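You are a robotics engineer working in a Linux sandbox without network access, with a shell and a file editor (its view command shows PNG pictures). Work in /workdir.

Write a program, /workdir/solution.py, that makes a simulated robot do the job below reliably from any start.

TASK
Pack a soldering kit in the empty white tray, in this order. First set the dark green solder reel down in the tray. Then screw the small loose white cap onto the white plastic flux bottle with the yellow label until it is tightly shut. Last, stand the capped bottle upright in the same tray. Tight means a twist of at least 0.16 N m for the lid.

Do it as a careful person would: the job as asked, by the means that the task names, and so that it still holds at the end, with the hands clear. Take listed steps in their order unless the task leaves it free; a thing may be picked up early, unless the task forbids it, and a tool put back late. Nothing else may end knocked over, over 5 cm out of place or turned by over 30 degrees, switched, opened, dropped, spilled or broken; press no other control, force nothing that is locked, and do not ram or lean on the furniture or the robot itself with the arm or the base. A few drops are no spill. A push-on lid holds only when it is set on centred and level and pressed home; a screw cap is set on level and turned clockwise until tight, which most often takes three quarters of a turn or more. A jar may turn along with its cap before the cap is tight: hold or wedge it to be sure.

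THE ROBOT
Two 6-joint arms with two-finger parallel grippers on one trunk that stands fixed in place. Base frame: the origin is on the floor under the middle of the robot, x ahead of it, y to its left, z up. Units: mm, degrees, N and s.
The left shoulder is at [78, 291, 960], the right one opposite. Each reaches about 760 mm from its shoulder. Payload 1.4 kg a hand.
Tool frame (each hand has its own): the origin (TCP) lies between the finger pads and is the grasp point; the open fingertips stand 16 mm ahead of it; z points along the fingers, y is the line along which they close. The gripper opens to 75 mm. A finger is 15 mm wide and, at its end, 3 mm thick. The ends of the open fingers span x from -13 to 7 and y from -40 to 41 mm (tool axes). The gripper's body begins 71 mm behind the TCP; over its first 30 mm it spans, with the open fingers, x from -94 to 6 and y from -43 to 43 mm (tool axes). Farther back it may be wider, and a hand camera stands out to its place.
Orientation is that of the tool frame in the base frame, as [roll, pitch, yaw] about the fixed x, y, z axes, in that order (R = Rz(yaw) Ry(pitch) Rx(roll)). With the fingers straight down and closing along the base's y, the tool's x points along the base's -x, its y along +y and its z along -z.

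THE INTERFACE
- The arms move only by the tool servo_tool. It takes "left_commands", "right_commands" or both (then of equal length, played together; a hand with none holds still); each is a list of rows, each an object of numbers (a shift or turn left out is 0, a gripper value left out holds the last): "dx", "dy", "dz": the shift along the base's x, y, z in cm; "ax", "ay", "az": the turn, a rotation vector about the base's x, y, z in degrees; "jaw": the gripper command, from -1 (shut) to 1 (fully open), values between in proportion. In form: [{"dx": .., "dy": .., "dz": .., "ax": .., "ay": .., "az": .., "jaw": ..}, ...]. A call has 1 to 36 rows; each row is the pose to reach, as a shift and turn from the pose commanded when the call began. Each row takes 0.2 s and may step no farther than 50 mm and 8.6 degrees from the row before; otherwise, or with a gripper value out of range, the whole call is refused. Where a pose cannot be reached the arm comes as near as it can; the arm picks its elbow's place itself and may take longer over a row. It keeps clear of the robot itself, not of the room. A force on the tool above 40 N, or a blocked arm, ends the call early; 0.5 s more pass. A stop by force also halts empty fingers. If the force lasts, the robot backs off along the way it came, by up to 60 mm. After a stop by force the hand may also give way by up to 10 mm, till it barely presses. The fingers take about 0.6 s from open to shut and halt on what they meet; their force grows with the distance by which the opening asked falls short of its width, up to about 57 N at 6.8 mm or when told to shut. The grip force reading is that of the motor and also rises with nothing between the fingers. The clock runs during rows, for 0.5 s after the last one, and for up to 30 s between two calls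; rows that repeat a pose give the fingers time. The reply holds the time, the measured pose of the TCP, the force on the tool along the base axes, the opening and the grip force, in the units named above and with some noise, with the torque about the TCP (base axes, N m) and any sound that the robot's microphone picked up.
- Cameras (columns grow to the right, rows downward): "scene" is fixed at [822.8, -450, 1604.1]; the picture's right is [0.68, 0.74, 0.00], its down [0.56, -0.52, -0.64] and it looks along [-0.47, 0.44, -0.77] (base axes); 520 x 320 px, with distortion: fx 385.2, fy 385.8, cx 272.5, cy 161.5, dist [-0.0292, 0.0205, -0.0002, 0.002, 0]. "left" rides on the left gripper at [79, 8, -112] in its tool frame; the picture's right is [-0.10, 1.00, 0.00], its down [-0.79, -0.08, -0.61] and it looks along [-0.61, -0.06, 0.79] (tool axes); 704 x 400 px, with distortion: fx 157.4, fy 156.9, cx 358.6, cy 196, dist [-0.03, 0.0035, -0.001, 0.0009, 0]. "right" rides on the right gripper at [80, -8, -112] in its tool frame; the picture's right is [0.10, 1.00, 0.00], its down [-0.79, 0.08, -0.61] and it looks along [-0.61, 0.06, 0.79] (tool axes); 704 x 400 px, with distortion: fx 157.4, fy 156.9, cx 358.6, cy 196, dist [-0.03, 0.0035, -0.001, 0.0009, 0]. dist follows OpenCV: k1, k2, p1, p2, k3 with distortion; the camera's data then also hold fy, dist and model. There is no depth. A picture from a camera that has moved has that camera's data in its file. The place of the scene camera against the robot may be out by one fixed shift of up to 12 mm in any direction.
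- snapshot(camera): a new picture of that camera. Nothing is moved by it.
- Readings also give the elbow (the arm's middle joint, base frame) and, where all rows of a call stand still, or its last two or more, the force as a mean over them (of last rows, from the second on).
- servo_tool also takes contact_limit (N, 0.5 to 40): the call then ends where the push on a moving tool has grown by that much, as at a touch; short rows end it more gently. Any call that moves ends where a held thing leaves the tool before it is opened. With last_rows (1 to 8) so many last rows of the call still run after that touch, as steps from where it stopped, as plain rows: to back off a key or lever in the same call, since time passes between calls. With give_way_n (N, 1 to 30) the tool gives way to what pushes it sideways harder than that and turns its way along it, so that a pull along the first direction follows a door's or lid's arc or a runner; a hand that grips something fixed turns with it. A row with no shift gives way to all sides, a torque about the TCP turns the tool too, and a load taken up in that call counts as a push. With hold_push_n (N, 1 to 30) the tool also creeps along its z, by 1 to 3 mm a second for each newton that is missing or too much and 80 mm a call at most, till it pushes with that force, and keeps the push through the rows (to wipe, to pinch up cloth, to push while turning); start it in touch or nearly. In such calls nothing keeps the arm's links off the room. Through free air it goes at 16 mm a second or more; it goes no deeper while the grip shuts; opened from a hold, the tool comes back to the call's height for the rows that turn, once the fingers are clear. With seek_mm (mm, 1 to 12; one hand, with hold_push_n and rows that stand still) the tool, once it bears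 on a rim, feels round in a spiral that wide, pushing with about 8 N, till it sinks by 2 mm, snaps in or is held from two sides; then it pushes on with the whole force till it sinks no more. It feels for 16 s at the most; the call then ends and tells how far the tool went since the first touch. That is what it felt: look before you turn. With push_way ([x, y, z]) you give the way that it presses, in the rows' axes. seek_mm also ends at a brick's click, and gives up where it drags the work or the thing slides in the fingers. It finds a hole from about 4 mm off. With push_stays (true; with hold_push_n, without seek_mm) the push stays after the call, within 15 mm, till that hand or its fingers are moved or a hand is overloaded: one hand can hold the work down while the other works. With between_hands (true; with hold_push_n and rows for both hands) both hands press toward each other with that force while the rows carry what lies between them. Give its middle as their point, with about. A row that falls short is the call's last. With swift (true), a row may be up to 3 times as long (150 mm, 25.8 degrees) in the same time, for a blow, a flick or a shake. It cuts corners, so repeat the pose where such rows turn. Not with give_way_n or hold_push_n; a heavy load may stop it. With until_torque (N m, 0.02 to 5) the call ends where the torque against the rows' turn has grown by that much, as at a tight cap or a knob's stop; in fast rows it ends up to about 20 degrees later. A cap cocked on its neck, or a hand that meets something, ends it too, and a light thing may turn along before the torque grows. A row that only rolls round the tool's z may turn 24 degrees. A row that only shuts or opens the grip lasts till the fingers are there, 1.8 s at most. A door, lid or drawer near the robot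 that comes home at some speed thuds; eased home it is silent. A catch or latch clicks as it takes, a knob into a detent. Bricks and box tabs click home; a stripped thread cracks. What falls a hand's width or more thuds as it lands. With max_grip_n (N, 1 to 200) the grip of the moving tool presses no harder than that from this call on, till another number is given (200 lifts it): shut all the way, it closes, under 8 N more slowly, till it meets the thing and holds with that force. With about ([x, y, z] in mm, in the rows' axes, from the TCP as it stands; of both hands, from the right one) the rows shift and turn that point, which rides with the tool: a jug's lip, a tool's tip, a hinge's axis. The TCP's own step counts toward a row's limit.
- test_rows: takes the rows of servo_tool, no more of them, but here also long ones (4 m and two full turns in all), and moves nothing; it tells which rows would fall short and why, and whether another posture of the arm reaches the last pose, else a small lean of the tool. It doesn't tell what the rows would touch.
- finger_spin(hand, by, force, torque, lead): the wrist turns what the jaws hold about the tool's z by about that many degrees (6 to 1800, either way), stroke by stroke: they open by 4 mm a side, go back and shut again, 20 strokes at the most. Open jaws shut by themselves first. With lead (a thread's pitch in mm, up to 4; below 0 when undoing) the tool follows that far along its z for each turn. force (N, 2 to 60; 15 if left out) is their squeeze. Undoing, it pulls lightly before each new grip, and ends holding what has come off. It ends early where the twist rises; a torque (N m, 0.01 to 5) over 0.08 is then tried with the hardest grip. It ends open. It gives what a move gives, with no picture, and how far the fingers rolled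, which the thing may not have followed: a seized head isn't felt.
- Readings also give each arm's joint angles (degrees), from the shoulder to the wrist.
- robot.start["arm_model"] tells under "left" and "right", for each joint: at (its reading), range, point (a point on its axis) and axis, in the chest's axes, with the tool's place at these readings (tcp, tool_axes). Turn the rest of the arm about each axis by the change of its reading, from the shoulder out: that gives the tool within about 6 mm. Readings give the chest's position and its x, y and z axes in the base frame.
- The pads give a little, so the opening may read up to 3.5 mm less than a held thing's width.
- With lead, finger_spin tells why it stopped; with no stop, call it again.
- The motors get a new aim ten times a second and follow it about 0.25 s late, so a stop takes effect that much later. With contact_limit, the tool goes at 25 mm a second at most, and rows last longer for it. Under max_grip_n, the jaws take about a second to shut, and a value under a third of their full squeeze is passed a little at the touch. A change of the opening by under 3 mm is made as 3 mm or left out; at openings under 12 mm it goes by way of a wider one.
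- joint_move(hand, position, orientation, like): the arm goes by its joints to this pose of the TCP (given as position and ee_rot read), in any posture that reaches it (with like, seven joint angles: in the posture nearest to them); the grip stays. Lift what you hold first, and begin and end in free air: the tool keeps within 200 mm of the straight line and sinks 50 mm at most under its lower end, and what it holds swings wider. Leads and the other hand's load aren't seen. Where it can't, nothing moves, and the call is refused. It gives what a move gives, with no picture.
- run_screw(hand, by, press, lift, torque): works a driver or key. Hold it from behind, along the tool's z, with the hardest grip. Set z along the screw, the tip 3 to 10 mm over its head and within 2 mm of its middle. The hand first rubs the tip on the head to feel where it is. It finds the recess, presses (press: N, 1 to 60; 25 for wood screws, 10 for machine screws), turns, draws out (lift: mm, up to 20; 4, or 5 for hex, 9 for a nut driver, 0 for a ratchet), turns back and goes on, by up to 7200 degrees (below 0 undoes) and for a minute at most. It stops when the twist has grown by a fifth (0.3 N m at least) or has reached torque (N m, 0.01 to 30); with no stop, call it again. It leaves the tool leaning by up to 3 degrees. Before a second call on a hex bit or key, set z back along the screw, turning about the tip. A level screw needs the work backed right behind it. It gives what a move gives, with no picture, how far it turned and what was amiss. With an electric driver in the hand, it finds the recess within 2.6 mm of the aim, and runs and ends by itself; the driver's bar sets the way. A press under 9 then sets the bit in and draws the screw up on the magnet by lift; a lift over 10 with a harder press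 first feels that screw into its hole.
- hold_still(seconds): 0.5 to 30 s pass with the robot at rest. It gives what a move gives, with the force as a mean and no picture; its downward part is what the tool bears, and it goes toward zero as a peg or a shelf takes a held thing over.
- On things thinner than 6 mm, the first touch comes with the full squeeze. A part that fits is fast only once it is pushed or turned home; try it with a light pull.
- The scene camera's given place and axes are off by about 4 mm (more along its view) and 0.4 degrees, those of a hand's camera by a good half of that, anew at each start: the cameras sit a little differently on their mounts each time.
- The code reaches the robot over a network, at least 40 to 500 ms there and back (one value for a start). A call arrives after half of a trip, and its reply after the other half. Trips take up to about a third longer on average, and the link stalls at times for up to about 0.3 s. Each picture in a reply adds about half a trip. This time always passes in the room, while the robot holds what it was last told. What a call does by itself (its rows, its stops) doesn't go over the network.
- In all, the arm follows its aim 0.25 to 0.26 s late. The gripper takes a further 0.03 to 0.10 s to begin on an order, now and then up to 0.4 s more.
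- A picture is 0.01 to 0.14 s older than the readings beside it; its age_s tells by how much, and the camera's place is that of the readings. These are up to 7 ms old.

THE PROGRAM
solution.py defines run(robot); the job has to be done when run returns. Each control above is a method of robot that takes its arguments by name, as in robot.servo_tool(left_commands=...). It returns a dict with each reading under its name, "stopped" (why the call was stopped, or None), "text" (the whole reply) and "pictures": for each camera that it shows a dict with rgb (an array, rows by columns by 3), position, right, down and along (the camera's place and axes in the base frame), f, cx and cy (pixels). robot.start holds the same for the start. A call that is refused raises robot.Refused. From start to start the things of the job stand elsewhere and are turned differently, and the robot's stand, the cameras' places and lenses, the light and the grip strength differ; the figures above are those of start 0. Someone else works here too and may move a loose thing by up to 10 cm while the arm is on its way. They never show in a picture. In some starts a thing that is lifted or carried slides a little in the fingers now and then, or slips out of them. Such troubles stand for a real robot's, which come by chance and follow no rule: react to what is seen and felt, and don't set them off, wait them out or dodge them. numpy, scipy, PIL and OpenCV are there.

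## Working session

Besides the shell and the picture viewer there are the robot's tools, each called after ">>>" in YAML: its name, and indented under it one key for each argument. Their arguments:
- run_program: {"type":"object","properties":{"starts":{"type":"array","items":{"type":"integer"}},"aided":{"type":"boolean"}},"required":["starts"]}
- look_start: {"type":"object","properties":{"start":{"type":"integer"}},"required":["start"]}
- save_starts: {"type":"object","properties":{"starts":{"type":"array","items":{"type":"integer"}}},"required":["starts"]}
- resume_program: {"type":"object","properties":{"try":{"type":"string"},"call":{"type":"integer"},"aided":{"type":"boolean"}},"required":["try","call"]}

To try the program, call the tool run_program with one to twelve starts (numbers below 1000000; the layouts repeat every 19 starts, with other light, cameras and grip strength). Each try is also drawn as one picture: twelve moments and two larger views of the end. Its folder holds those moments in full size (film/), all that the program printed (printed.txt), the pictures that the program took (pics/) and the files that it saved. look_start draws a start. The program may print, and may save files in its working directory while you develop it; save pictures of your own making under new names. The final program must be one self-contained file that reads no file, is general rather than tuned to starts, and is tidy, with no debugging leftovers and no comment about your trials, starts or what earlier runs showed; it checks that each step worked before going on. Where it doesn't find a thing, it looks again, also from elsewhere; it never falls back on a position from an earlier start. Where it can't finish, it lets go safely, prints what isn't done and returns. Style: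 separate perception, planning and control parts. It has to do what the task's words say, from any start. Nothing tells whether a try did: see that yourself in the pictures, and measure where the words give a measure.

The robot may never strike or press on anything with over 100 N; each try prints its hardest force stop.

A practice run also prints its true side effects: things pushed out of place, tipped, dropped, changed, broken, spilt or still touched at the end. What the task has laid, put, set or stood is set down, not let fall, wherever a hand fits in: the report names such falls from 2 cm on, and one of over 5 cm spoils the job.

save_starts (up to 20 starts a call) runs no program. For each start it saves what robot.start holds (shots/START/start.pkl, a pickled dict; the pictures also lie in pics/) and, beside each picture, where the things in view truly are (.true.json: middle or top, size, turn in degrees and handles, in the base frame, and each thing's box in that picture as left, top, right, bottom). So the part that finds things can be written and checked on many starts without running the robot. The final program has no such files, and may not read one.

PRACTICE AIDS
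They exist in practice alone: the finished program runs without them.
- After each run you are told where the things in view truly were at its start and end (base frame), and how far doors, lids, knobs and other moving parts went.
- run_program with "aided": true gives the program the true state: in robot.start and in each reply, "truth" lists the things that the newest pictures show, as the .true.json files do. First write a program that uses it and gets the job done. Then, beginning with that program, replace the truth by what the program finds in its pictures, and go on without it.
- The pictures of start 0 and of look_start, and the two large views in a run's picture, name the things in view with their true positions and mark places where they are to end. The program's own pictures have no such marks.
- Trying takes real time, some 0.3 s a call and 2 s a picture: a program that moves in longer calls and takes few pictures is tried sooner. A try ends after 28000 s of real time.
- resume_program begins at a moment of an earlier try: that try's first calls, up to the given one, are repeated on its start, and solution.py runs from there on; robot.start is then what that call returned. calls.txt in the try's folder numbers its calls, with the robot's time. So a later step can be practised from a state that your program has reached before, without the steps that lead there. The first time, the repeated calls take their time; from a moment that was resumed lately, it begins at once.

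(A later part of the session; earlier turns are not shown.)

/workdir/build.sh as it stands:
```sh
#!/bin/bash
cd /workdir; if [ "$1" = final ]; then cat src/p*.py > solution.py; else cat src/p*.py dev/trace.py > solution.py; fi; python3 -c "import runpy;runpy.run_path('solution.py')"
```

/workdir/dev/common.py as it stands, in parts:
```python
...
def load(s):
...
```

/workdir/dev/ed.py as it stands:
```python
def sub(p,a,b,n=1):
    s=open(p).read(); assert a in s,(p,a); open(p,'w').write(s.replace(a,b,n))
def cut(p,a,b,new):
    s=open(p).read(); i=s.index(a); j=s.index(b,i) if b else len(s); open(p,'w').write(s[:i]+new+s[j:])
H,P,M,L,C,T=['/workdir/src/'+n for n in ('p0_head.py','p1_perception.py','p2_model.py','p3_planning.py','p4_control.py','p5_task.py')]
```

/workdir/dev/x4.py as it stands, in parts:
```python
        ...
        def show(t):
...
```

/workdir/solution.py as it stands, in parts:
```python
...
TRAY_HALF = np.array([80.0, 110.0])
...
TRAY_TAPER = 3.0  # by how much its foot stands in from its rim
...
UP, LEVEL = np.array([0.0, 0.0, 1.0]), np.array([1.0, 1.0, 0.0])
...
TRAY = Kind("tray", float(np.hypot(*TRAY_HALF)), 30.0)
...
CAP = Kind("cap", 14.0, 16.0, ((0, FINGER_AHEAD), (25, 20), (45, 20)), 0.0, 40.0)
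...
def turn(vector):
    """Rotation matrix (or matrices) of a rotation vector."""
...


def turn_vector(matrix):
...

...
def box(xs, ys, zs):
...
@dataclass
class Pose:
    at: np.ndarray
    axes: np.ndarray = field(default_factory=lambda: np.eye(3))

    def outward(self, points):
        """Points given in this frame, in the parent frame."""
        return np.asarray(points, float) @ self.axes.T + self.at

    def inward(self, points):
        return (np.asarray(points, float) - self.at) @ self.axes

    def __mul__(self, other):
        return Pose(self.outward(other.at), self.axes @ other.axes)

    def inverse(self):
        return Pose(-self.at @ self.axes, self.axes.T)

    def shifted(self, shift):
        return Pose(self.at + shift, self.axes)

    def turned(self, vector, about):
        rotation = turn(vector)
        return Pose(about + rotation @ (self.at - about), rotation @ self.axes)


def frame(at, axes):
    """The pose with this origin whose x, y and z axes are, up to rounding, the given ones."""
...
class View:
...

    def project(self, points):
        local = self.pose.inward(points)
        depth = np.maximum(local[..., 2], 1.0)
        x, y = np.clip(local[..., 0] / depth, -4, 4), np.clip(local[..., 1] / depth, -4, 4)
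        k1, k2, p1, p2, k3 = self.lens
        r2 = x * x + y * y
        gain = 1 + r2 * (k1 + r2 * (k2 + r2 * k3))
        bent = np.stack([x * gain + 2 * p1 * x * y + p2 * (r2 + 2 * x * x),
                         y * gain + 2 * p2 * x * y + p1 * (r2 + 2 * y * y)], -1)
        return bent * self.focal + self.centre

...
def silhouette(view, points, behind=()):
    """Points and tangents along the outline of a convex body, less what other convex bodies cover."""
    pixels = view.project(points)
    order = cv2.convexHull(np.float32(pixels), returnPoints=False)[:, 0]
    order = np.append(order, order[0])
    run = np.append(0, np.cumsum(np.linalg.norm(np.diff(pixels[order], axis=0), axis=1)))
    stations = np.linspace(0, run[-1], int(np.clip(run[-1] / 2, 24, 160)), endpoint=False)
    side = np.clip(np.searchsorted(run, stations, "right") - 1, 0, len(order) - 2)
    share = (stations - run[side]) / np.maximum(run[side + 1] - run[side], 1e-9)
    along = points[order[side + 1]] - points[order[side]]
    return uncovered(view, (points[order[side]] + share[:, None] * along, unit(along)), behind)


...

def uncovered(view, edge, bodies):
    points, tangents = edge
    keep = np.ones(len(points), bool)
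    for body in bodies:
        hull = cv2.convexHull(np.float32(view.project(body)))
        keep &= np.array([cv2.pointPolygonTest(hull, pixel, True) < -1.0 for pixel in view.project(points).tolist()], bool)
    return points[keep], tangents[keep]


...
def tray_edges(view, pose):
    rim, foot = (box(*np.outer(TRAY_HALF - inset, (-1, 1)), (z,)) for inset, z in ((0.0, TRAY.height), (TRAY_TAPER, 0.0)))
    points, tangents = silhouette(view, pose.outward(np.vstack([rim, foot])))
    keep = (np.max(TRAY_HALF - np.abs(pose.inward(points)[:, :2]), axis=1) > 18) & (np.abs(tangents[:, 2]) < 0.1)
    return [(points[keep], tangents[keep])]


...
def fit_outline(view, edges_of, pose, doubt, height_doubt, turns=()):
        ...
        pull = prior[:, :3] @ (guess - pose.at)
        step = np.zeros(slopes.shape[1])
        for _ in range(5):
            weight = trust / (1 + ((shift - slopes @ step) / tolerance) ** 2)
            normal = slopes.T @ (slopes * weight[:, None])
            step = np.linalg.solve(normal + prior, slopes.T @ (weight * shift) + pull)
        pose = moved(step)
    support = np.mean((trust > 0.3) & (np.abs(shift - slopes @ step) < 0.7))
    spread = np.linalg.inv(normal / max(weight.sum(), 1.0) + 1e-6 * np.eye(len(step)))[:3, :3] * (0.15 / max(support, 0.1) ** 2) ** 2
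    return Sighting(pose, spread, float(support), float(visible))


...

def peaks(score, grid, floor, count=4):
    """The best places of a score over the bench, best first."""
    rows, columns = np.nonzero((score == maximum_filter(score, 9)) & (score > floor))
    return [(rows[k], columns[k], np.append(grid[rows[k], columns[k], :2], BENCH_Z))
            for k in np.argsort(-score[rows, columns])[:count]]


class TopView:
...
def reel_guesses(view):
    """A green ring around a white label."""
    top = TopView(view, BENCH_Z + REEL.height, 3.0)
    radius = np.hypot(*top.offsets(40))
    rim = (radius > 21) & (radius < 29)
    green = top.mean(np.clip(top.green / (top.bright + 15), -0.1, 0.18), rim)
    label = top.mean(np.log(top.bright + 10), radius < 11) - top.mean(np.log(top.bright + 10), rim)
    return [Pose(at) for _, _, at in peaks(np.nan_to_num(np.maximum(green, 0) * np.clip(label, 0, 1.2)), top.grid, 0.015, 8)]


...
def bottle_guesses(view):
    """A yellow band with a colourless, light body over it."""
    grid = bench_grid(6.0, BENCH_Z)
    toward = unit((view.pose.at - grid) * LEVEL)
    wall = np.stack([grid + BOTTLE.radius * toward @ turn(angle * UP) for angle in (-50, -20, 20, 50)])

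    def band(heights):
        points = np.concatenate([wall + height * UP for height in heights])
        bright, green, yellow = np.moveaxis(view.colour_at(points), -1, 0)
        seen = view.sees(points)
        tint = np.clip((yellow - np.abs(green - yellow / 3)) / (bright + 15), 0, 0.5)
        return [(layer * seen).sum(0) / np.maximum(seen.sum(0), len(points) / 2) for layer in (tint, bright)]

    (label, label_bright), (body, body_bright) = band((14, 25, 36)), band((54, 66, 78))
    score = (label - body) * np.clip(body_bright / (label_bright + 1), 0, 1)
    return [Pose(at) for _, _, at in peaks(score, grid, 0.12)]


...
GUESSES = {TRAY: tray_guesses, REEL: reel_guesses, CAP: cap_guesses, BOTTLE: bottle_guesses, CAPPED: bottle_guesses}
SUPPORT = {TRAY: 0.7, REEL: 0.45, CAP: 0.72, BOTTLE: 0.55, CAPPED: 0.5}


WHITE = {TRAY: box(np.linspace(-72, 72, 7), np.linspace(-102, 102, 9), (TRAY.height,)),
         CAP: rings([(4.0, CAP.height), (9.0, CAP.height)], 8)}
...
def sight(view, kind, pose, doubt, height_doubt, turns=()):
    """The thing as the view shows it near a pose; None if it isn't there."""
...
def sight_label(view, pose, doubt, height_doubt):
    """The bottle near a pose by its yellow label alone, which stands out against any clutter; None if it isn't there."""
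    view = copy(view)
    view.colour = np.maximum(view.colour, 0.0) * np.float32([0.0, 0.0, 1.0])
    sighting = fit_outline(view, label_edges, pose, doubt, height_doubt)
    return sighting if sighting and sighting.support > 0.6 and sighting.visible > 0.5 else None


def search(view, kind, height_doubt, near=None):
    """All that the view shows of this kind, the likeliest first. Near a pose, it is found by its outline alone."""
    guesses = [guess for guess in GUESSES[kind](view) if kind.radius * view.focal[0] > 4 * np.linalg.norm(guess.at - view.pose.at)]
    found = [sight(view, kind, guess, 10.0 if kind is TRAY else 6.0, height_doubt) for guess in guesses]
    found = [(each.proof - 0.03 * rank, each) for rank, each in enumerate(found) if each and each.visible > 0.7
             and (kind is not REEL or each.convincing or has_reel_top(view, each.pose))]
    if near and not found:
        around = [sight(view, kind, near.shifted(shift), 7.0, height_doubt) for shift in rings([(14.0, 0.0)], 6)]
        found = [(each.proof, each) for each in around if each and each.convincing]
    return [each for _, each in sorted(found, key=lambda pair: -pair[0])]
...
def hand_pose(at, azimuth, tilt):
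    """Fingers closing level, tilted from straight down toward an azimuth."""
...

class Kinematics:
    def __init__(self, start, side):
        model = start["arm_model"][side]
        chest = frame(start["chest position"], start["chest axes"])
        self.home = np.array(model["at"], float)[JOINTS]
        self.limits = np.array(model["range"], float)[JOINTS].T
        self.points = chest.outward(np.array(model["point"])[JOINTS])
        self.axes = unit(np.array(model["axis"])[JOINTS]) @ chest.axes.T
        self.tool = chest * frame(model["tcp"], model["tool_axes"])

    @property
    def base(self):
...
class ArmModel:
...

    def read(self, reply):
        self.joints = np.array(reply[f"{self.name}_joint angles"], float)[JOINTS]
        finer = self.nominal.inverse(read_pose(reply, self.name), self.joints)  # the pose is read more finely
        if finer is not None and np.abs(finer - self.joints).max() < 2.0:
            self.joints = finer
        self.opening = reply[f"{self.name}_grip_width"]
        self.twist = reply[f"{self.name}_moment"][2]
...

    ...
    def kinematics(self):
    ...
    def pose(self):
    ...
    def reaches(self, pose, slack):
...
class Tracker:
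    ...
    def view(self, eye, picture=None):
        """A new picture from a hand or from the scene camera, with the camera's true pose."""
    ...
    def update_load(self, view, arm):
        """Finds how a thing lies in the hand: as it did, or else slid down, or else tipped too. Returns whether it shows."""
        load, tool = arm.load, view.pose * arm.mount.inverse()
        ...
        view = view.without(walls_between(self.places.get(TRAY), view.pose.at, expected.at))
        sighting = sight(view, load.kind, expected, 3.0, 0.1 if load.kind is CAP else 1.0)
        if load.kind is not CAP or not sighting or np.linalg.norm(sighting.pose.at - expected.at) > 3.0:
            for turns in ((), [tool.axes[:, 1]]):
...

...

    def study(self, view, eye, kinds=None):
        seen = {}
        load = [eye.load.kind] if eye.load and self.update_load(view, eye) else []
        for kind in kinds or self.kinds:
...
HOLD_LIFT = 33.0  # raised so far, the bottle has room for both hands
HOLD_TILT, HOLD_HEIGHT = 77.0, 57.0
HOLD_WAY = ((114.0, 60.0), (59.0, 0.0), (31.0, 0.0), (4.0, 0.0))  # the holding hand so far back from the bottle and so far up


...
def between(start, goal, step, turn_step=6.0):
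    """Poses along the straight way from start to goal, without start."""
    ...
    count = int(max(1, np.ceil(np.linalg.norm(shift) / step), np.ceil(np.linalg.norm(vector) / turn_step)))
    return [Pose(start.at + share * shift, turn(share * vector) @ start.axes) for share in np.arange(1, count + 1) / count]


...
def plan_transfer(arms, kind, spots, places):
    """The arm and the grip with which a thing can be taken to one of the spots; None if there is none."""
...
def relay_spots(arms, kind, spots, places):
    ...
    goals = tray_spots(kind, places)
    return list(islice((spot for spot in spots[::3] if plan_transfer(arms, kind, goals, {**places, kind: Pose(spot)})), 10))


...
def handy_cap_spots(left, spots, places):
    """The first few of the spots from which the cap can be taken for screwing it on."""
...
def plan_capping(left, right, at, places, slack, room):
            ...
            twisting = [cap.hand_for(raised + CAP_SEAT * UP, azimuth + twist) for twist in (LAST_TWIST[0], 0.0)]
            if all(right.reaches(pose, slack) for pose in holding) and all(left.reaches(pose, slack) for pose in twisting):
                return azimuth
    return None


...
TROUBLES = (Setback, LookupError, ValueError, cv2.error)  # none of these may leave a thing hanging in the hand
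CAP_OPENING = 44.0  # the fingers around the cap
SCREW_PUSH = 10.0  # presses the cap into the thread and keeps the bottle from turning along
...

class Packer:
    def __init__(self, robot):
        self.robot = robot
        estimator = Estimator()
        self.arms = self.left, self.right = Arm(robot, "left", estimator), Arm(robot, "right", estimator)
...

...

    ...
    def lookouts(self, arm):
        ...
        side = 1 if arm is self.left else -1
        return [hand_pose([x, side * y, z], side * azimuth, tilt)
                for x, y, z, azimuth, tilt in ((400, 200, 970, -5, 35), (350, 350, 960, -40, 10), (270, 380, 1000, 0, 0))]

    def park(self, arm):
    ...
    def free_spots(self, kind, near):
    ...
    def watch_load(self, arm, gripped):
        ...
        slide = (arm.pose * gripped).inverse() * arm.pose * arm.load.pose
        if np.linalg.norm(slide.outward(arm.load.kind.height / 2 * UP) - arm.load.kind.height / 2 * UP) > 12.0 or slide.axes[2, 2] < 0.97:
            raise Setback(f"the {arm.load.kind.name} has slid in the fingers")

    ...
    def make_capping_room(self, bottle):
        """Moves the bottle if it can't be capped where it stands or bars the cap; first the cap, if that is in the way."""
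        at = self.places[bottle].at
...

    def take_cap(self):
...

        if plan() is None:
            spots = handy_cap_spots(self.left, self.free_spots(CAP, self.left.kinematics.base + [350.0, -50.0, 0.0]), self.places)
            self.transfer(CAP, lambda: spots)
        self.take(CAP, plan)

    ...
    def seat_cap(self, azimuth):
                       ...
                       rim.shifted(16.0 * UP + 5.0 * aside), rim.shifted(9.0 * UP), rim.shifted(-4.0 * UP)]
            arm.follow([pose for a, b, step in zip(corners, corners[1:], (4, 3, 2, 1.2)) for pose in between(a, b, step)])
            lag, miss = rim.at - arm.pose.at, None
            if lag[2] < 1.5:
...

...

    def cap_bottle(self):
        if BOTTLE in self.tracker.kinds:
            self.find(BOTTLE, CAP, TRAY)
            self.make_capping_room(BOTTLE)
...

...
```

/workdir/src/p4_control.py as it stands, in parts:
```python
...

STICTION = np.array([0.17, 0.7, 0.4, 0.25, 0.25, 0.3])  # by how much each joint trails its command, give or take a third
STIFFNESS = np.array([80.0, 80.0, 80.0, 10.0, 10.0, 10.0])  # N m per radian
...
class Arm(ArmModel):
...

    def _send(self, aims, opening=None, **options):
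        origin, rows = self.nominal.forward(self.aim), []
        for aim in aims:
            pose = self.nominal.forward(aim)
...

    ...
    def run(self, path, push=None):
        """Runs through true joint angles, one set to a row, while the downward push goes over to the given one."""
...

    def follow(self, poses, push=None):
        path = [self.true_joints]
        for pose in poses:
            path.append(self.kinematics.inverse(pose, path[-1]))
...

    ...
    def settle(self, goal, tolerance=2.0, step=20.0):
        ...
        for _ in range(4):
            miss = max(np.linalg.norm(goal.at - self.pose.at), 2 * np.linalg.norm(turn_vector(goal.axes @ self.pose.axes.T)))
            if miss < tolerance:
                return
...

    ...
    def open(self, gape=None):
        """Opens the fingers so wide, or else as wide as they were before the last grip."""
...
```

```bash
cd /workdir && cp -r src old/src_before_tidy && python3 - <<'E'
exec(open('dev/ed.py').read())
# perception
sub(P,"""    run = np.append(0, np.cumsum(np.linalg.norm(np.diff(pixels[order], axis=0), axis=1)))
    stations = np.linspace(0, run[-1], int(np.clip(run[-1] / 2, 24, 160)), endpoint=False)
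    side = np.clip(np.searchsorted(run, stations, "right") - 1, 0, len(order) - 2)
    share = (stations - run[side]) / np.maximum(run[side + 1] - run[side], 1e-9)
""","""    arc = np.append(0, np.cumsum(np.linalg.norm(np.diff(pixels[order], axis=0), axis=1)))
    stations = np.linspace(0, arc[-1], int(np.clip(arc[-1] / 2, 24, 160)), endpoint=False)
    side = np.clip(np.searchsorted(arc, stations, "right") - 1, 0, len(order) - 2)
    share = (stations - arc[side]) / np.maximum(arc[side + 1] - arc[side], 1e-9)
""")
sub(P,"""def uncovered(view, edge, bodies):
    points, tangents = edge
    keep = np.ones(len(points), bool)
    for body in bodies:
        hull = cv2.convexHull(np.float32(view.project(body)))
        keep &= np.array([cv2.pointPolygonTest(hull, pixel, True) < -1.0 for pixel in view.project(points).tolist()], bool)
""","""def uncovered(view, edge, covers):
    \"\"\"The part of an edge that none of these convex bodies covers.\"\"\"
    points, tangents = edge
    pixels, keep = view.project(points).tolist(), np.ones(len(points), bool)
    for cover in covers:
        hull = cv2.convexHull(np.float32(view.project(cover)))
        keep &= np.array([cv2.pointPolygonTest(hull, pixel, True) < -1.0 for pixel in pixels], bool)
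""")
sub(P,"""    rim, foot = (box(*np.outer(TRAY_HALF - inset, (-1, 1)), (z,)) for inset, z in ((0.0, TRAY.height), (TRAY_TAPER, 0.0)))
""","""    rim = box(*np.outer(TRAY_HALF, (-1, 1)), (TRAY.height,))
    foot = box(*np.outer(TRAY_HALF - TRAY_TAPER, (-1, 1)), (0.0,))
""")
sub(P,"""    spread = np.linalg.inv(normal / max(weight.sum(), 1.0) + 1e-6 * np.eye(len(step)))[:3, :3] * (0.15 / max(support, 0.1) ** 2) ** 2
""","""    noise = 0.15 / max(support, 0.1) ** 2
    spread = np.linalg.inv(normal / max(weight.sum(), 1.0) + 1e-6 * np.eye(len(step)))[:3, :3] * noise ** 2
""")
sub(P,"""    return [Pose(at) for _, _, at in peaks(np.nan_to_num(np.maximum(green, 0) * np.clip(label, 0, 1.2)), top.grid, 0.015, 8)]
""","""    score = np.maximum(green, 0) * np.clip(label, 0, 1.2)
    return [Pose(at) for _, _, at in peaks(np.nan_to_num(score), top.grid, 0.015, 8)]
""")
sub(P,"""    (label, label_bright), (body, body_bright) = band((14, 25, 36)), band((54, 66, 78))
    score = (label - body) * np.clip(body_bright / (label_bright + 1), 0, 1)
""","""    (label, label_bright), (above, above_bright) = band((14, 25, 36)), band((54, 66, 78))
    score = (label - above) * np.clip(above_bright / (label_bright + 1), 0, 1)
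""")
sub(P,'''"""The bottle near a pose by its yellow label alone, which stands out against any clutter; None if it isn't there."""''',
      '''"""The bottle near a pose by its yellow label alone, which stands out from clutter; None if it isn't there."""''')
sub(P,"""    guesses = [guess for guess in GUESSES[kind](view) if kind.radius * view.focal[0] > 4 * np.linalg.norm(guess.at - view.pose.at)]
""","""    farthest = kind.radius * view.focal[0] / 4
    guesses = [guess for guess in GUESSES[kind](view) if np.linalg.norm(guess.at - view.pose.at) < farthest]
""")
sub(P,"""CAPPED: 0.5}


WHITE""","""CAPPED: 0.5}
WHITE""")
sub(P,"""    def project(self, points):
""","""    def project(self, points):
        \"\"\"The pixels at which points show.\"\"\"
""")
sub(P,"""def peaks(score, grid, floor, count=4):
    \"\"\"The best places of a score over the bench, best first.\"\"\"""","""def peaks(score, grid, floor, count=4):
    \"\"\"Row, column and place of the highest peaks of a score over the bench, best first.\"\"\"""")
# model
sub(M,"""        sighting = sight(view, load.kind, expected, 3.0, 0.1 if load.kind is CAP else 1.0)
""","""        sighting = sight(view, load.kind, expected, 3.0, 0.1 if load.kind is CAP else 1.0)
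""")
sub(M,'''"""Finds how a thing lies in the hand: as it did, or else slid down, or else tipped too. Returns whether it shows."""''',
      '''"""Finds how a thing lies in the hand: as it did, slid down, or tipped too. Returns whether it shows."""''')
sub(M,"""class Kinematics:
""","""class Kinematics:
    \"\"\"The geometry of an arm, in the base frame.\"\"\"

""")
sub(M,"""    def read(self, reply):
""","""    def read(self, reply):
        \"\"\"Takes this arm's readings from a reply.\"\"\"
""")
sub(M,"""    def study(self, view, eye, kinds=None):
""","""    def study(self, view, eye, kinds=None):
        \"\"\"Finds the hand's load and the things on the bench in a view. Returns the kinds seen.\"\"\"
""")
sub(H,"""class Pose:
""","""class Pose:
    \"\"\"A frame: its origin, and its axes as the columns of a matrix.\"\"\"
""")
# planning
sub(L,"""HOLD_TILT, HOLD_HEIGHT = 77.0, 57.0
HOLD_WAY = ((114.0, 60.0), (59.0, 0.0), (31.0, 0.0), (4.0, 0.0))  # the holding hand so far back from the bottle and so far up
""","""HOLD_TILT, HOLD_HEIGHT = 77.0, 57.0  # the holding hand's grip on the bottle's body
HOLD_WAY = ((114.0, 60.0), (59.0, 0.0), (31.0, 0.0), (4.0, 0.0))  # its way in: so far back from the bottle, so far up
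""")
sub(L,"""    return [Pose(start.at + share * shift, turn(share * vector) @ start.axes) for share in np.arange(1, count + 1) / count]
""","""    shares = np.arange(1, count + 1) / count
    return [Pose(start.at + share * shift, turn(share * vector) @ start.axes) for share in shares]
""")
sub(L,"""    return list(islice((spot for spot in spots[::3] if plan_transfer(arms, kind, goals, {**places, kind: Pose(spot)})), 10))
""","""    useful = (spot for spot in spots[::3] if plan_transfer(arms, kind, goals, {**places, kind: Pose(spot)}))
    return list(islice(useful, 10))
""")
sub(L,"""            if all(right.reaches(pose, slack) for pose in holding) and all(left.reaches(pose, slack) for pose in twisting):
""","""            if (all(right.reaches(pose, slack) for pose in holding)
                    and all(left.reaches(pose, slack) for pose in twisting)):
""")
# control
sub(C,"# by how much each joint trails its command, give or take a third","# how far each joint trails its command, roughly")
sub(C,"""            miss = max(np.linalg.norm(goal.at - self.pose.at), 2 * np.linalg.norm(turn_vector(goal.axes @ self.pose.axes.T)))
""","""            askew = np.linalg.norm(turn_vector(goal.axes @ self.pose.axes.T))
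            miss = max(np.linalg.norm(goal.at - self.pose.at), 2 * askew)
""")
sub(C,"""    def _send(self, aims, opening=None, **options):
""","""    def _send(self, aims, opening=None, **options):
        \"\"\"One call to the robot, with a row for each set of joint readings to aim at.\"\"\"
""")
sub(C,"""    def follow(self, poses, push=None):
""","""    def follow(self, poses, push=None):
        \"\"\"Runs through true poses of the tool, one to a row.\"\"\"
""")
# task
sub(T,"""class Packer:
""","""class Packer:
    \"\"\"Does the job step by step, and checks each step before the next.\"\"\"

""")
sub(T,"""        return [hand_pose([x, side * y, z], side * azimuth, tilt)
                for x, y, z, azimuth, tilt in ((400, 200, 970, -5, 35), (350, 350, 960, -40, 10), (270, 380, 1000, 0, 0))]
""","""        return [hand_pose([x, side * y, z], side * azimuth, tilt) for x, y, z, azimuth, tilt in LOOKOUTS]
""")
sub(T,"""CAP_OPENING = 44.0""","""LOOKOUTS = ((400, 200, 970, -5, 35), (350, 350, 960, -40, 10), (270, 380, 1000, 0, 0))  # left hand: place, heading, tilt
CAP_OPENING = 44.0""")
sub(T,"""        if np.linalg.norm(slide.outward(arm.load.kind.height / 2 * UP) - arm.load.kind.height / 2 * UP) > 12.0 or slide.axes[2, 2] < 0.97:
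""","""        middle = arm.load.kind.height / 2 * UP
        if np.linalg.norm(slide.outward(middle) - middle) > 12.0 or slide.axes[2, 2] < 0.97:
""")
sub(T,'''"""Moves the bottle if it can't be capped where it stands or bars the cap; first the cap, if that is in the way."""''',
      '''"""Moves the bottle if it can't be capped where it stands or bars the cap; first the cap, if need be."""''')
sub(T,"""            spots = handy_cap_spots(self.left, self.free_spots(CAP, self.left.kinematics.base + [350.0, -50.0, 0.0]), self.places)
""","""            nearby = self.free_spots(CAP, self.left.kinematics.base + [350.0, -50.0, 0.0])
            spots = handy_cap_spots(self.left, nearby, self.places)
""")
sub(T,"""            arm.follow([pose for a, b, step in zip(corners, corners[1:], (4, 3, 2, 1.2)) for pose in between(a, b, step)])
""","""            legs = zip(corners, corners[1:], (4, 3, 2, 1.2))
            arm.follow([pose for a, b, step in legs for pose in between(a, b, step)])
""")
sub(T,"""    def cap_bottle(self):
""","""    def cap_bottle(self):
        \"\"\"Sets the cap on, unless it is on already, and turns it till both hands feel that it is tight.\"\"\"
""")
sub(T,"# left hand: place, heading, tilt","# x, y, z, heading, tilt")
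E
awk 'length > 120 {print FILENAME": "FNR": "length}' src/*.py; ./build.sh final; wc solution.py; tail -c 300 src/p4_control.py | cat -A | tail -5; grep -n -B4 -A1 '^# =====' solution.py | grep -v '^--$' | head -80
```

```text
 1838 10425 89239 solution.py
        self.load_width = self.opening$
        if not -5.0 < self.opening - 2 * kind.radius < 3.0:$
            raise Setback(f"the {self.name} hand has missed the {kind.name}")$
$
$
12-from scipy.ndimage import maximum_filter
13-from scipy.spatial import cKDTree
14-from scipy.spatial.transform import Rotation
15-
16:# ======================================================================================
17-# The workplace and the parts of the kit
18:# ======================================================================================
19-
146-        return rings(BOTTLE_BODY + ((CAP.radius, kind.height),), 16)
147-    return rings(((kind.radius, 0.0), (kind.radius, kind.height)), 16)
148-
149-
150:# ======================================================================================
151-# Perception
152:# ======================================================================================
153-
593-    if near and not found:
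594-        around = [sight(view, kind, near.shifted(shift), 7.0, height_doubt) for shift in rings([(14.0, 0.0)], 6)]
595-        found = [(each.proof, each) for each in around if each and each.convincing]
596-    return [each for _, each in sorted(found, key=lambda pair: -pair[0])]
597:# ======================================================================================
598-# Where the arms, the cameras and the things truly are
599:# ======================================================================================
600-
974-                leeway = np.diag([4.0, 4.0, 2.0])  # up close, the picture knows better than the arm's model
975-                at += leeway @ np.linalg.solve(leeway + noise, eye.camera()[0].outward(top) - kind.height * UP - at)
976-            self.places[kind] = Pose(np.append(at[:2], place.at[2]), place.axes)
977-        return load + list(seen)
978:# ======================================================================================
979-# Planning
980:# ======================================================================================
981-
1243-                return spot
1244-    return None
1245-
1246-
1247:# ======================================================================================
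1248-# Control
1249:# ======================================================================================
1250-
1371-        if not -5.0 < self.opening - 2 * kind.radius < 3.0:
1372-            raise Setback(f"the {self.name} hand has missed the {kind.name}")
1373-
1374-
1375:# ======================================================================================
1376-# The task
1377:# ======================================================================================
1378-
```

```bash
cd /workdir && printf '\n\n' >> src/p1_perception.py && printf '\n\n' >> src/p2_model.py && ./build.sh final && grep -n -B3 '^# =====' solution.py | sed -n 20,50p; grep -nE 'truth|pickle|open\(|start[0-9]|trial|debug' solution.py
```

```text
601:# ======================================================================================
--
979-        return load + list(seen)
980-
981-
982:# ======================================================================================
983-# Planning
984:# ======================================================================================
--
1248-    return None
1249-
1250-
1251:# ======================================================================================
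1252-# Control
1253:# ======================================================================================
--
1376-            raise Setback(f"the {self.name} hand has missed the {kind.name}")
1377-
1378-
1379:# ======================================================================================
1380-# The task
1381:# ======================================================================================
265:    trials = box(steps, steps, steps)
266:    slant = np.degrees(np.abs(misses(trials)).min(-1) / (lengths / 2))
268:    for vector in trials[np.argsort(-np.exp(-(slant / 1.5) ** 2) @ lengths)[:4]]:
418:    trials = np.array(list(product(across, across, deep, *[(-3.0, 0.0, 3.0)] * len(turns))))
419:    trials[:, :3] = trials[:, :3] @ np.array([sideways, np.cross(ray, sideways), ray])
420:    index = np.clip(np.rint((trials @ slopes.T - offsets[0]) / 0.25).astype(int), 0, len(offsets) - 1)
421:    pose = moved(trials[np.sqrt(strength)[np.arange(len(strength)), index].sum(1).argmax()])
1366:    def open(self, gape=None):
1467:            arm.open(CAP_OPENING if kind is CAP else JAW_OPEN)
1542:        arm.open()
1670:            arm.open(CAP_OPENING)
1686:        arm.open()
1693:        right.open(JAW_OPEN)
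1747:            right.open()
1798:                arm.open()
```

```bash
cd /workdir && sed -i 's/\btrials\b/candidates/g' src/p1_perception.py && awk 'length > 120 {print FILENAME": "FNR": "length}' src/*.py; ./build.sh final && md5sum solution.py
```

```text
2f70a1231f60f3adffa4f36cb2ce1e57  solution.py
```

>>> run_program:
  starts: [77,78,79,80,81,82,83,84,85,86,87,88]

```text
start 77: the program ran to its end; ended at 254 s after 145 calls; force stops 0; side effects: none; picture: runs/034_start77/film.png
truly, at the start (base frame, mm): solder reel middle [414.0, -371.0, 772.0], turned -179.0 degrees; parts tray middle [503.0, -118.0, 765.0], turned 131.0 degrees; flux bottle middle [400.0, 160.0, 814.0], turned 100.0 degrees; lid middle [490.0, 172.0, 758.0], turned -90.0 degrees
truly, at the end (base frame, mm): solder reel middle [466.0, -150.0, 776.0], turned -134.0 degrees; parts tray middle [503.0, -118.0, 765.0], turned 131.0 degrees; flux bottle middle [543.0, -105.0, 818.0], turned 69.0 degrees; lid middle [543.0, -105.0, 877.0], turned 68.0 degrees
truly, parts that move: inspect button slides from 0 (shut) to 3 (open) mm: -0 at the start, -0 to -0 on the way, -0 at the end; read code button slides from 0 (shut) to 3 (open) mm: -0 at the start, -0 to -0 on the way, -0 at the end; tester hood turns from 0 (shut) to 92 (open) degrees: -0 at the start, -0 to -0 on the way, -0 at the end; test button slides from 0 (shut) to 3 (open) mm: -0 at the start, -0 to -0 on the way, -0 at the end; tool drawer slides from 0 (shut) to 380 (open) mm: 0 at the start, 0 to 0 on the way, 0 at the end; spares drawer slides from 0 (shut) to 380 (open) mm: 0 at the start, 0 to 0 on the way, 0 at the end
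The cap is tight: both hands felt at least 0.43 N m.
The kit is packed.

start 78: the program ran to its end; ended at 285 s after 147 calls; force stops 0; side effects: none; picture: runs/034_start78/film.png
truly, at the start (base frame, mm): solder reel middle [503.0, -334.0, 772.0], turned -52.0 degrees; parts tray middle [509.0, -69.0, 765.0], turned -87.0 degrees; flux bottle middle [491.0, 200.0, 814.0], turned 155.0 degrees; lid middle [468.0, 270.0, 758.0], turned -90.0 degrees
truly, at the end (base frame, mm): solder reel middle [555.0, -70.0, 776.0], turned 18.0 degrees; parts tray middle [509.0, -69.0, 765.0], turned -87.0 degrees; flux bottle middle [467.0, -57.0, 818.0], turned 121.0 degrees; lid middle [467.0, -57.0, 877.0], turned -19.0 degrees
truly, parts that move: tester hood turns from 0 (shut) to 92 (open) degrees: -0 at the start, -0 to -0 on the way, -0 at the end; test button slides from 0 (shut) to 3 (open) mm: -0 at the start, -0 to -0 on the way, -0 at the end; tool drawer slides from 0 (shut) to 380 (open) mm: 0 at the start, 0 to 0 on the way, 0 at the end; spares drawer slides from 0 (shut) to 380 (open) mm: 0 at the start, 0 to 0 on the way, 0 at the end; stock cupboard door turns from 0 (shut) to 110 (open) degrees: 0 at the start, 0 to 0 on the way, 0 at the end; inspect button slides from 0 (shut) to 3 (open) mm: -0 at the start, -0 to -0 on the way, -0 at the end
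The cap is tight: both hands felt at least 0.34 N m.
The kit is packed.

start 79: the program ran to its end; ended at 329 s after 164 calls; force stops 0; side effects: none; picture: runs/034_start79/film.png
truly, at the start (base frame, mm): solder reel middle [508.0, -288.0, 772.0], turned -156.0 degrees; parts tray middle [549.0, -96.0, 765.0], turned 161.0 degrees; flux bottle middle [500.0, 151.0, 814.0], turned -88.0 degrees; lid middle [432.0, 270.0, 758.0], turned -90.0 degrees
truly, at the end (base frame, mm): solder reel middle [533.0, -143.0, 776.0], turned -99.0 degrees; parts tray middle [549.0, -96.0, 765.0], turned 161.0 degrees; flux bottle middle [549.0, -53.0, 818.0], turned -132.0 degrees; lid middle [549.0, -53.0, 877.0], turned 28.0 degrees
truly, parts that move: inspect button slides from 0 (shut) to 3 (open) mm: -0 at the start, -0 to -0 on the way, -0 at the end; tester hood turns from 0 (shut) to 92 (open) degrees: -0 at the start, -0 to -0 on the way, -0 at the end; test button slides from 0 (shut) to 3 (open) mm: -0 at the start, -0 to -0 on the way, -0 at the end; tool drawer slides from 0 (shut) to 380 (open) mm: 0 at the start, 0 to 0 on the way, 0 at the end; spares drawer slides from 0 (shut) to 380 (open) mm: 0 at the start, 0 to 0 on the way, 0 at the end; read code button slides from 0 (shut) to 3 (open) mm: -0 at the start, -0 to -0 on the way, -0 at the end; stock cupboard door turns from 0 (shut) to 110 (open) degrees: 0 at the start, 0 to 0 on the way, 0 at the end
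The cap is tight: both hands felt at least 0.35 N m.
The kit is packed.

start 80: the program ran to its end; ended at 292 s after 179 calls; force stops 0; side effects: none; picture: runs/034_start80/film.png
truly, at the start (base frame, mm): solder reel middle [535.0, -391.0, 772.0], turned 174.0 degrees; parts tray middle [546.0, -30.0, 765.0], turned -13.0 degrees; flux bottle middle [474.0, 150.0, 814.0], turned -133.0 degrees; lid middle [540.0, 239.0, 758.0], turned -90.0 degrees
truly, at the end (base frame, mm): solder reel middle [530.0, -79.0, 776.0], turned -139.0 degrees; parts tray middle [546.0, -30.0, 765.0], turned -13.0 degrees; flux bottle middle [568.0, 5.0, 818.0], turned -150.0 degrees
truly, parts that move: tester hood turns from 0 (shut) to 92 (open) degrees: -0 at the start, -0 to -0 on the way, -0 at the end; test button slides from 0 (shut) to 3 (open) mm: -0 at the start, -0 to -0 on the way, -0 at the end; tool drawer slides from 0 (shut) to 380 (open) mm: 0 at the start, 0 to 0 on the way, 0 at the end; belt speed dial turns from -90 (shut) to 90 (open) degrees: 0 at the start, 0 to 0 on the way, 0 at the end; spares drawer slides from 0 (shut) to 380 (open) mm: 0 at the start, 0 to 0 on the way, 0 at the end; inspect button slides from 0 (shut) to 3 (open) mm: -0 at the start, -0 to -0 on the way, -0 at the end
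While trying to set the reel down in the tray: the right arm was stopped: stopped in row 3 (right hand): the held thing left the tool; the commanded pose is now the measured one.
The cap is tight: both hands felt at least 0.47 N m.
The kit is packed.

start 81: the program ran to its end; ended at 236 s after 144 calls; force stops 0; side effects: none; picture: runs/034_start81/film.png
truly, at the start (base frame, mm): solder reel middle [534.0, -414.0, 772.0], turned -112.0 degrees; parts tray middle [462.0, -157.0, 765.0], turned 0.0 degrees; flux bottle middle [423.0, 74.0, 814.0], turned 72.0 degrees; lid middle [418.0, 170.0, 758.0], turned -90.0 degrees; calibration plate middle [643.0, -5.0, 757.0], turned -86.0 degrees
truly, at the end (base frame, mm): solder reel middle [463.0, -207.0, 776.0], turned -26.0 degrees; parts tray middle [462.0, -157.0, 765.0], turned 0.0 degrees; flux bottle middle [447.0, -117.0, 818.0], turned 52.0 degrees; lid middle [447.0, -117.0, 877.0], turned -7.0 degrees
truly, parts that move: inspect button slides from 0 (shut) to 3 (open) mm: -0 at the start, -0 to -0 on the way, -0 at the end; read code button slides from 0 (shut) to 3 (open) mm: -0 at the start, -0 to -0 on the way, -0 at the end; calibrate button slides from 0 (shut) to 3 (open) mm: -0 at the start, -0 to -0 on the way, -0 at the end; tester hood turns from 0 (shut) to 92 (open) degrees: -0 at the start, -0 to -0 on the way, -0 at the end; tool drawer slides from 0 (shut) to 380 (open) mm: 0 at the start, 0 to 0 on the way, 0 at the end; test button slides from 0 (shut) to 3 (open) mm: -0 at the start, -0 to -0 on the way, -0 at the end; spares drawer slides from 0 (shut) to 380 (open) mm: 0 at the start, 0 to 0 on the way, 0 at the end; stock cupboard door turns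 from 0 (shut) to 110 (open) degrees: 0 at the start, 0 to 0 on the way, 0 at the end
The cap is tight: both hands felt at least 0.34 N m.
The kit is packed.

start 82: the program ran to its end; ended at 292 s after 139 calls; force stops 0; side effects: none; picture: runs/034_start82/film.png
truly, at the start (base frame, mm): solder reel middle [587.0, -333.0, 772.0], turned 163.0 degrees; parts tray middle [521.0, -128.0, 765.0], turned 8.0 degrees; flux bottle middle [486.0, 188.0, 814.0], turned -115.0 degrees; lid middle [501.0, 270.0, 758.0], turned -90.0 degrees
truly, at the end (base frame, mm): solder reel middle [524.0, -175.0, 776.0], turned 161.0 degrees; parts tray middle [521.0, -128.0, 765.0], turned 8.0 degrees; flux bottle middle [531.0, -88.0, 818.0], turned -166.0 degrees; lid middle [531.0, -88.0, 877.0], turned -17.0 degrees
truly, parts that move: tester hood turns from 0 (shut) to 92 (open) degrees: -0 at the start, -0 to -0 on the way, -0 at the end; test button slides from 0 (shut) to 3 (open) mm: -0 at the start, -0 to -0 on the way, -0 at the end; tool drawer slides from 0 (shut) to 380 (open) mm: 0 at the start, 0 to 0 on the way, 0 at the end; spares drawer slides from 0 (shut) to 380 (open) mm: 0 at the start, 0 to 0 on the way, 0 at the end; inspect button slides from 0 (shut) to 3 (open) mm: -0 at the start, -0 to -0 on the way, -0 at the end; read code button slides from 0 (shut) to 3 (open) mm: -0 at the start, -0 to -0 on the way, -0 at the end; calibrate button slides from 0 (shut) to 3 (open) mm: -0 at the start, -0 to -0 on the way, -0 at the end; stock cupboard door turns from 0 (shut) to 110 (open) degrees: 0 at the start, 0 to 0 on the way, 0 at the end
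The cap is tight: both hands felt at least 0.38 N m.
The kit is packed.

start 83: the program ran to its end; ended at 289 s after 173 calls; force stops 0; side effects: none; picture: runs/034_start83/film.png
truly, at the start (base frame, mm): solder reel middle [359.0, -295.0, 772.0], turned 176.0 degrees; parts tray middle [394.0, -55.0, 765.0], turned 0.0 degrees; flux bottle middle [488.0, 184.0, 814.0], turned -68.0 degrees; lid middle [416.0, 220.0, 758.0], turned -90.0 degrees; calibration plate middle [641.0, 45.0, 757.0], turned -86.0 degrees; power board middle [691.0, 182.0, 781.0], turned -90.0 degrees
truly, at the end (base frame, mm): solder reel middle [394.0, -105.0, 776.0], turned -114.0 degrees; parts tray middle [394.0, -55.0, 765.0], turned 0.0 degrees; flux bottle middle [385.0, -20.0, 818.0], turned -104.0 degrees; lid middle [385.0, -20.0, 877.0], turned -54.0 degrees; test button middle [655.0, -410.0, 794.0], slid to -0.0 (shut 0.0, open 3.0); inspect button middle [672.0, 440.0, 808.0], slid to -0.0 (shut 0.0, open 3.0); tester hood middle [673.0, -265.0, 837.0], turned to -0.0 degrees (shut 0.0, open 92.0)
truly, parts that move: inspect button slides from 0 (shut) to 3 (open) mm: -0 at the start, -0 to -0 on the way, -0 at the end; read code button slides from 0 (shut) to 3 (open) mm: -0 at the start, -0 to -0 on the way, -0 at the end; calibrate button slides from 0 (shut) to 3 (open) mm: -0 at the start, -0 to -0 on the way, -0 at the end; tester hood turns from 0 (shut) to 92 (open) degrees: -0 at the start, -0 to -0 on the way, -0 at the end; test button slides from 0 (shut) to 3 (open) mm: -0 at the start, -0 to -0 on the way, -0 at the end; tool drawer slides from 0 (shut) to 380 (open) mm: 0 at the start, 0 to 0 on the way, 0 at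 the end; spares drawer slides from 0 (shut) to 380 (open) mm: 0 at the start, 0 to 0 on the way, 0 at the end; stock cupboard door turns from 0 (shut) to 110 (open) degrees: 0 at the start, 0 to 0 on the way, 0 at the end
The cap is tight: both hands felt at least 0.41 N m.
The kit is packed.

start 84: the program ran to its end; ended at 296 s after 163 calls; force stops 0; side effects: none; picture: runs/034_start84/film.png
truly, at the start (base frame, mm): solder reel middle [434.0, -451.0, 772.0], turned -53.0 degrees; parts tray middle [550.0, -182.0, 765.0], turned 173.0 degrees; flux bottle middle [428.0, 43.0, 814.0], turned -112.0 degrees; lid middle [490.0, 167.0, 758.0], turned -90.0 degrees; tester hood middle [723.0, -265.0, 837.0], turned to -0.0 degrees (shut 0.0, open 92.0)
truly, at the end (base frame, mm): solder reel middle [541.0, -231.0, 776.0], turned -23.0 degrees; parts tray middle [550.0, -182.0, 765.0], turned 173.0 degrees; flux bottle middle [574.0, -146.0, 818.0], turned -122.0 degrees; lid middle [574.0, -146.0, 877.0], turned 56.0 degrees
truly, parts that move: tester hood turns from 0 (shut) to 92 (open) degrees: -0 at the start, -0 to -0 on the way, -0 at the end; inspect button slides from 0 (shut) to 3 (open) mm: -0 at the start, -0 to -0 on the way, -0 at the end; read code button slides from 0 (shut) to 3 (open) mm: -0 at the start, -0 to -0 on the way, -0 at the end; test button slides from 0 (shut) to 3 (open) mm: -0 at the start, -0 to -0 on the way, -0 at the end; tool drawer slides from 0 (shut) to 380 (open) mm: 0 at the start, 0 to 0 on the way, 0 at the end; spares drawer slides from 0 (shut) to 380 (open) mm: 0 at the start, 0 to 0 on the way, 0 at the end
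The cap is tight: both hands felt at least 0.33 N m.
The kit is packed.

start 85: the program ran to its end; ended at 363 s after 194 calls; force stops 0; side effects: none; picture: runs/034_start85/film.png
truly, at the start (base frame, mm): solder reel middle [675.0, -319.0, 772.0], turned 104.0 degrees; parts tray middle [521.0, -131.0, 765.0], turned -142.0 degrees; flux bottle middle [489.0, 124.0, 814.0], turned 175.0 degrees; lid middle [570.0, 270.0, 758.0], turned -90.0 degrees
truly, at the end (base frame, mm): solder reel middle [549.0, -167.0, 776.0], turned 101.0 degrees; parts tray middle [521.0, -131.0, 765.0], turned -142.0 degrees; flux bottle middle [481.0, -104.0, 818.0], turned 153.0 degrees; lid middle [481.0, -104.0, 877.0], turned 44.0 degrees
truly, parts that move: tester hood turns from 0 (shut) to 92 (open) degrees: -0 at the start, -0 to -0 on the way, -0 at the end; test button slides from 0 (shut) to 3 (open) mm: -0 at the start, -0 to -0 on the way, -0 at the end; tool drawer slides from 0 (shut) to 380 (open) mm: 0 at the start, 0 to 0 on the way, 0 at the end; spares drawer slides from 0 (shut) to 380 (open) mm: 0 at the start, 0 to 0 on the way, 0 at the end; inspect button slides from 0 (shut) to 3 (open) mm: -0 at the start, -0 to -0 on the way, -0 at the end; read code button slides from 0 (shut) to 3 (open) mm: -0 at the start, -0 to -0 on the way, -0 at the end; calibrate button slides from 0 (shut) to 3 (open) mm: -0 at the start, -0 to -0 on the way, -0 at the end; stock cupboard door turns from 0 (shut) to 110 (open) degrees: 0 at the start, 0 to 0 on the way, 0 at the end
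The cap is tight: both hands felt at least 0.39 N m.
The kit is packed.

start 86: the program ran to its end; ended at 330 s after 172 calls; force stops 0; side effects: none; picture: runs/034_start86/film.png
truly, at the start (base frame, mm): solder reel middle [525.0, -397.0, 772.0], turned -44.0 degrees; parts tray middle [524.0, -86.0, 765.0], turned 169.0 degrees; flux bottle middle [398.0, 141.0, 814.0], turned 144.0 degrees; lid middle [490.0, 214.0, 758.0], turned -90.0 degrees
truly, at the end (base frame, mm): solder reel middle [514.0, -133.0, 776.0], turned 4.0 degrees; parts tray middle [524.0, -86.0, 765.0], turned 169.0 degrees; flux bottle middle [522.0, -45.0, 818.0], turned 107.0 degrees; lid middle [522.0, -45.0, 877.0], turned 35.0 degrees
truly, parts that move: inspect button slides from 0 (shut) to 3 (open) mm: -0 at the start, -0 to -0 on the way, -0 at the end; tester hood turns from 0 (shut) to 92 (open) degrees: -0 at the start, -0 to -0 on the way, -0 at the end; test button slides from 0 (shut) to 3 (open) mm: -0 at the start, -0 to -0 on the way, -0 at the end; tool drawer slides from 0 (shut) to 380 (open) mm: 0 at the start, 0 to 0 on the way, 0 at the end; belt speed dial turns from -90 (shut) to 90 (open) degrees: 0 at the start, 0 to 0 on the way, 0 at the end; spares drawer slides from 0 (shut) to 380 (open) mm: 0 at the start, 0 to 0 on the way, 0 at the end; read code button slides from 0 (shut) to 3 (open) mm: -0 at the start, -0 to -0 on the way, -0 at the end
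While trying to set the reel down in the tray: the right arm was stopped: stopped in row 4 (right hand): the held thing left the tool; the commanded pose is now the measured one.
While trying to set the reel down in the tray: the reel is no longer where it was.
The cap is tight: both hands felt at least 0.48 N m.
The kit is packed.

start 87: the program ran to its end; ended at 391 s after 221 calls; force stops 0; side effects: none; picture: runs/034_start87/film.png
truly, at the start (base frame, mm): solder reel middle [560.0, -228.0, 772.0], turned -153.0 degrees; parts tray middle [486.0, -13.0, 765.0], turned -85.0 degrees; flux bottle middle [496.0, 170.0, 814.0], turned 95.0 degrees; lid middle [490.0, 239.0, 758.0], turned -90.0 degrees
truly, at the end (base frame, mm): solder reel middle [435.0, -18.0, 776.0], turned -144.0 degrees; parts tray middle [486.0, -13.0, 765.0], turned -85.0 degrees; flux bottle middle [525.0, 5.0, 818.0], turned -48.0 degrees
truly, parts that move: inspect button slides from 0 (shut) to 3 (open) mm: -0 at the start, -0 to -0 on the way, -0 at the end; tester hood turns from 0 (shut) to 92 (open) degrees: -0 at the start, -0 to -0 on the way, -0 at the end; test button slides from 0 (shut) to 3 (open) mm: -0 at the start, -0 to -0 on the way, -0 at the end; tool drawer slides from 0 (shut) to 380 (open) mm: 0 at the start, 0 to 0 on the way, 0 at the end; spares drawer slides from 0 (shut) to 380 (open) mm: 0 at the start, 0 to 0 on the way, 0 at the end; read code button slides from 0 (shut) to 3 (open) mm: -0 at the start, -0 to -0 on the way, -0 at the end; calibrate button slides from 0 (shut) to 3 (open) mm: -0 at the start, -0 to -0 on the way, -0 at the end
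While trying to set the reel down in the tray: the reel is no longer where it was.
While trying to set the reel down in the tray: the reel is no longer where it was.
The cap is tight: both hands felt at least 0.31 N m.
The kit is packed.

start 88: the program ran to its end; ended at 348 s after 210 calls; force stops 0; side effects: none; picture: runs/034_start88/film.png
truly, at the start (base frame, mm): solder reel middle [511.0, -243.0, 772.0], turned 41.0 degrees; parts tray middle [466.0, 17.0, 765.0], turned -179.0 degrees; flux bottle middle [502.0, 196.0, 814.0], turned 130.0 degrees; lid middle [419.0, 270.0, 758.0], turned -90.0 degrees; calibration plate middle [644.0, 95.0, 757.0], turned -86.0 degrees; power board middle [694.0, 232.0, 781.0], turned -90.0 degrees; power board middle [694.0, 305.0, 781.0], turned -92.0 degrees; board tray middle [694.0, 305.0, 761.0], turned -90.0 degrees
truly, at the end (base frame, mm): solder reel middle [467.0, -34.0, 776.0], turned 88.0 degrees; parts tray middle [466.0, 17.0, 765.0], turned -179.0 degrees; flux bottle middle [449.0, 59.0, 818.0], turned 105.0 degrees; lid middle [449.0, 59.0, 877.0], turned -14.0 degrees
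truly, parts that move: inspect button slides from 0 (shut) to 3 (open) mm: -0 at the start, -0 to -0 on the way, -0 at the end; tester hood turns from 0 (shut) to 92 (open) degrees: -0 at the start, -0 to -0 on the way, -0 at the end; test button slides from 0 (shut) to 3 (open) mm: -0 at the start, -0 to -0 on the way, -0 at the end; tool drawer slides from 0 (shut) to 380 (open) mm: 0 at the start, 0 to 0 on the way, 0 at the end; spares drawer slides from 0 (shut) to 380 (open) mm: 0 at the start, 0 to 0 on the way, 0 at the end; read code button slides from 0 (shut) to 3 (open) mm: -0 at the start, -0 to -0 on the way, -0 at the end; stock cupboard door turns from 0 (shut) to 110 (open) degrees: 0 at the start, 0 to 0 on the way, 0 at the end
While trying to set the reel down in the tray: the reel is no longer where it was.
While trying to set the reel down in the tray: the reel is no longer where it was.
While trying to set the reel down in the tray: the reel is no longer where it was.
The cap is tight: both hands felt at least 0.48 N m.
The kit is packed.
```

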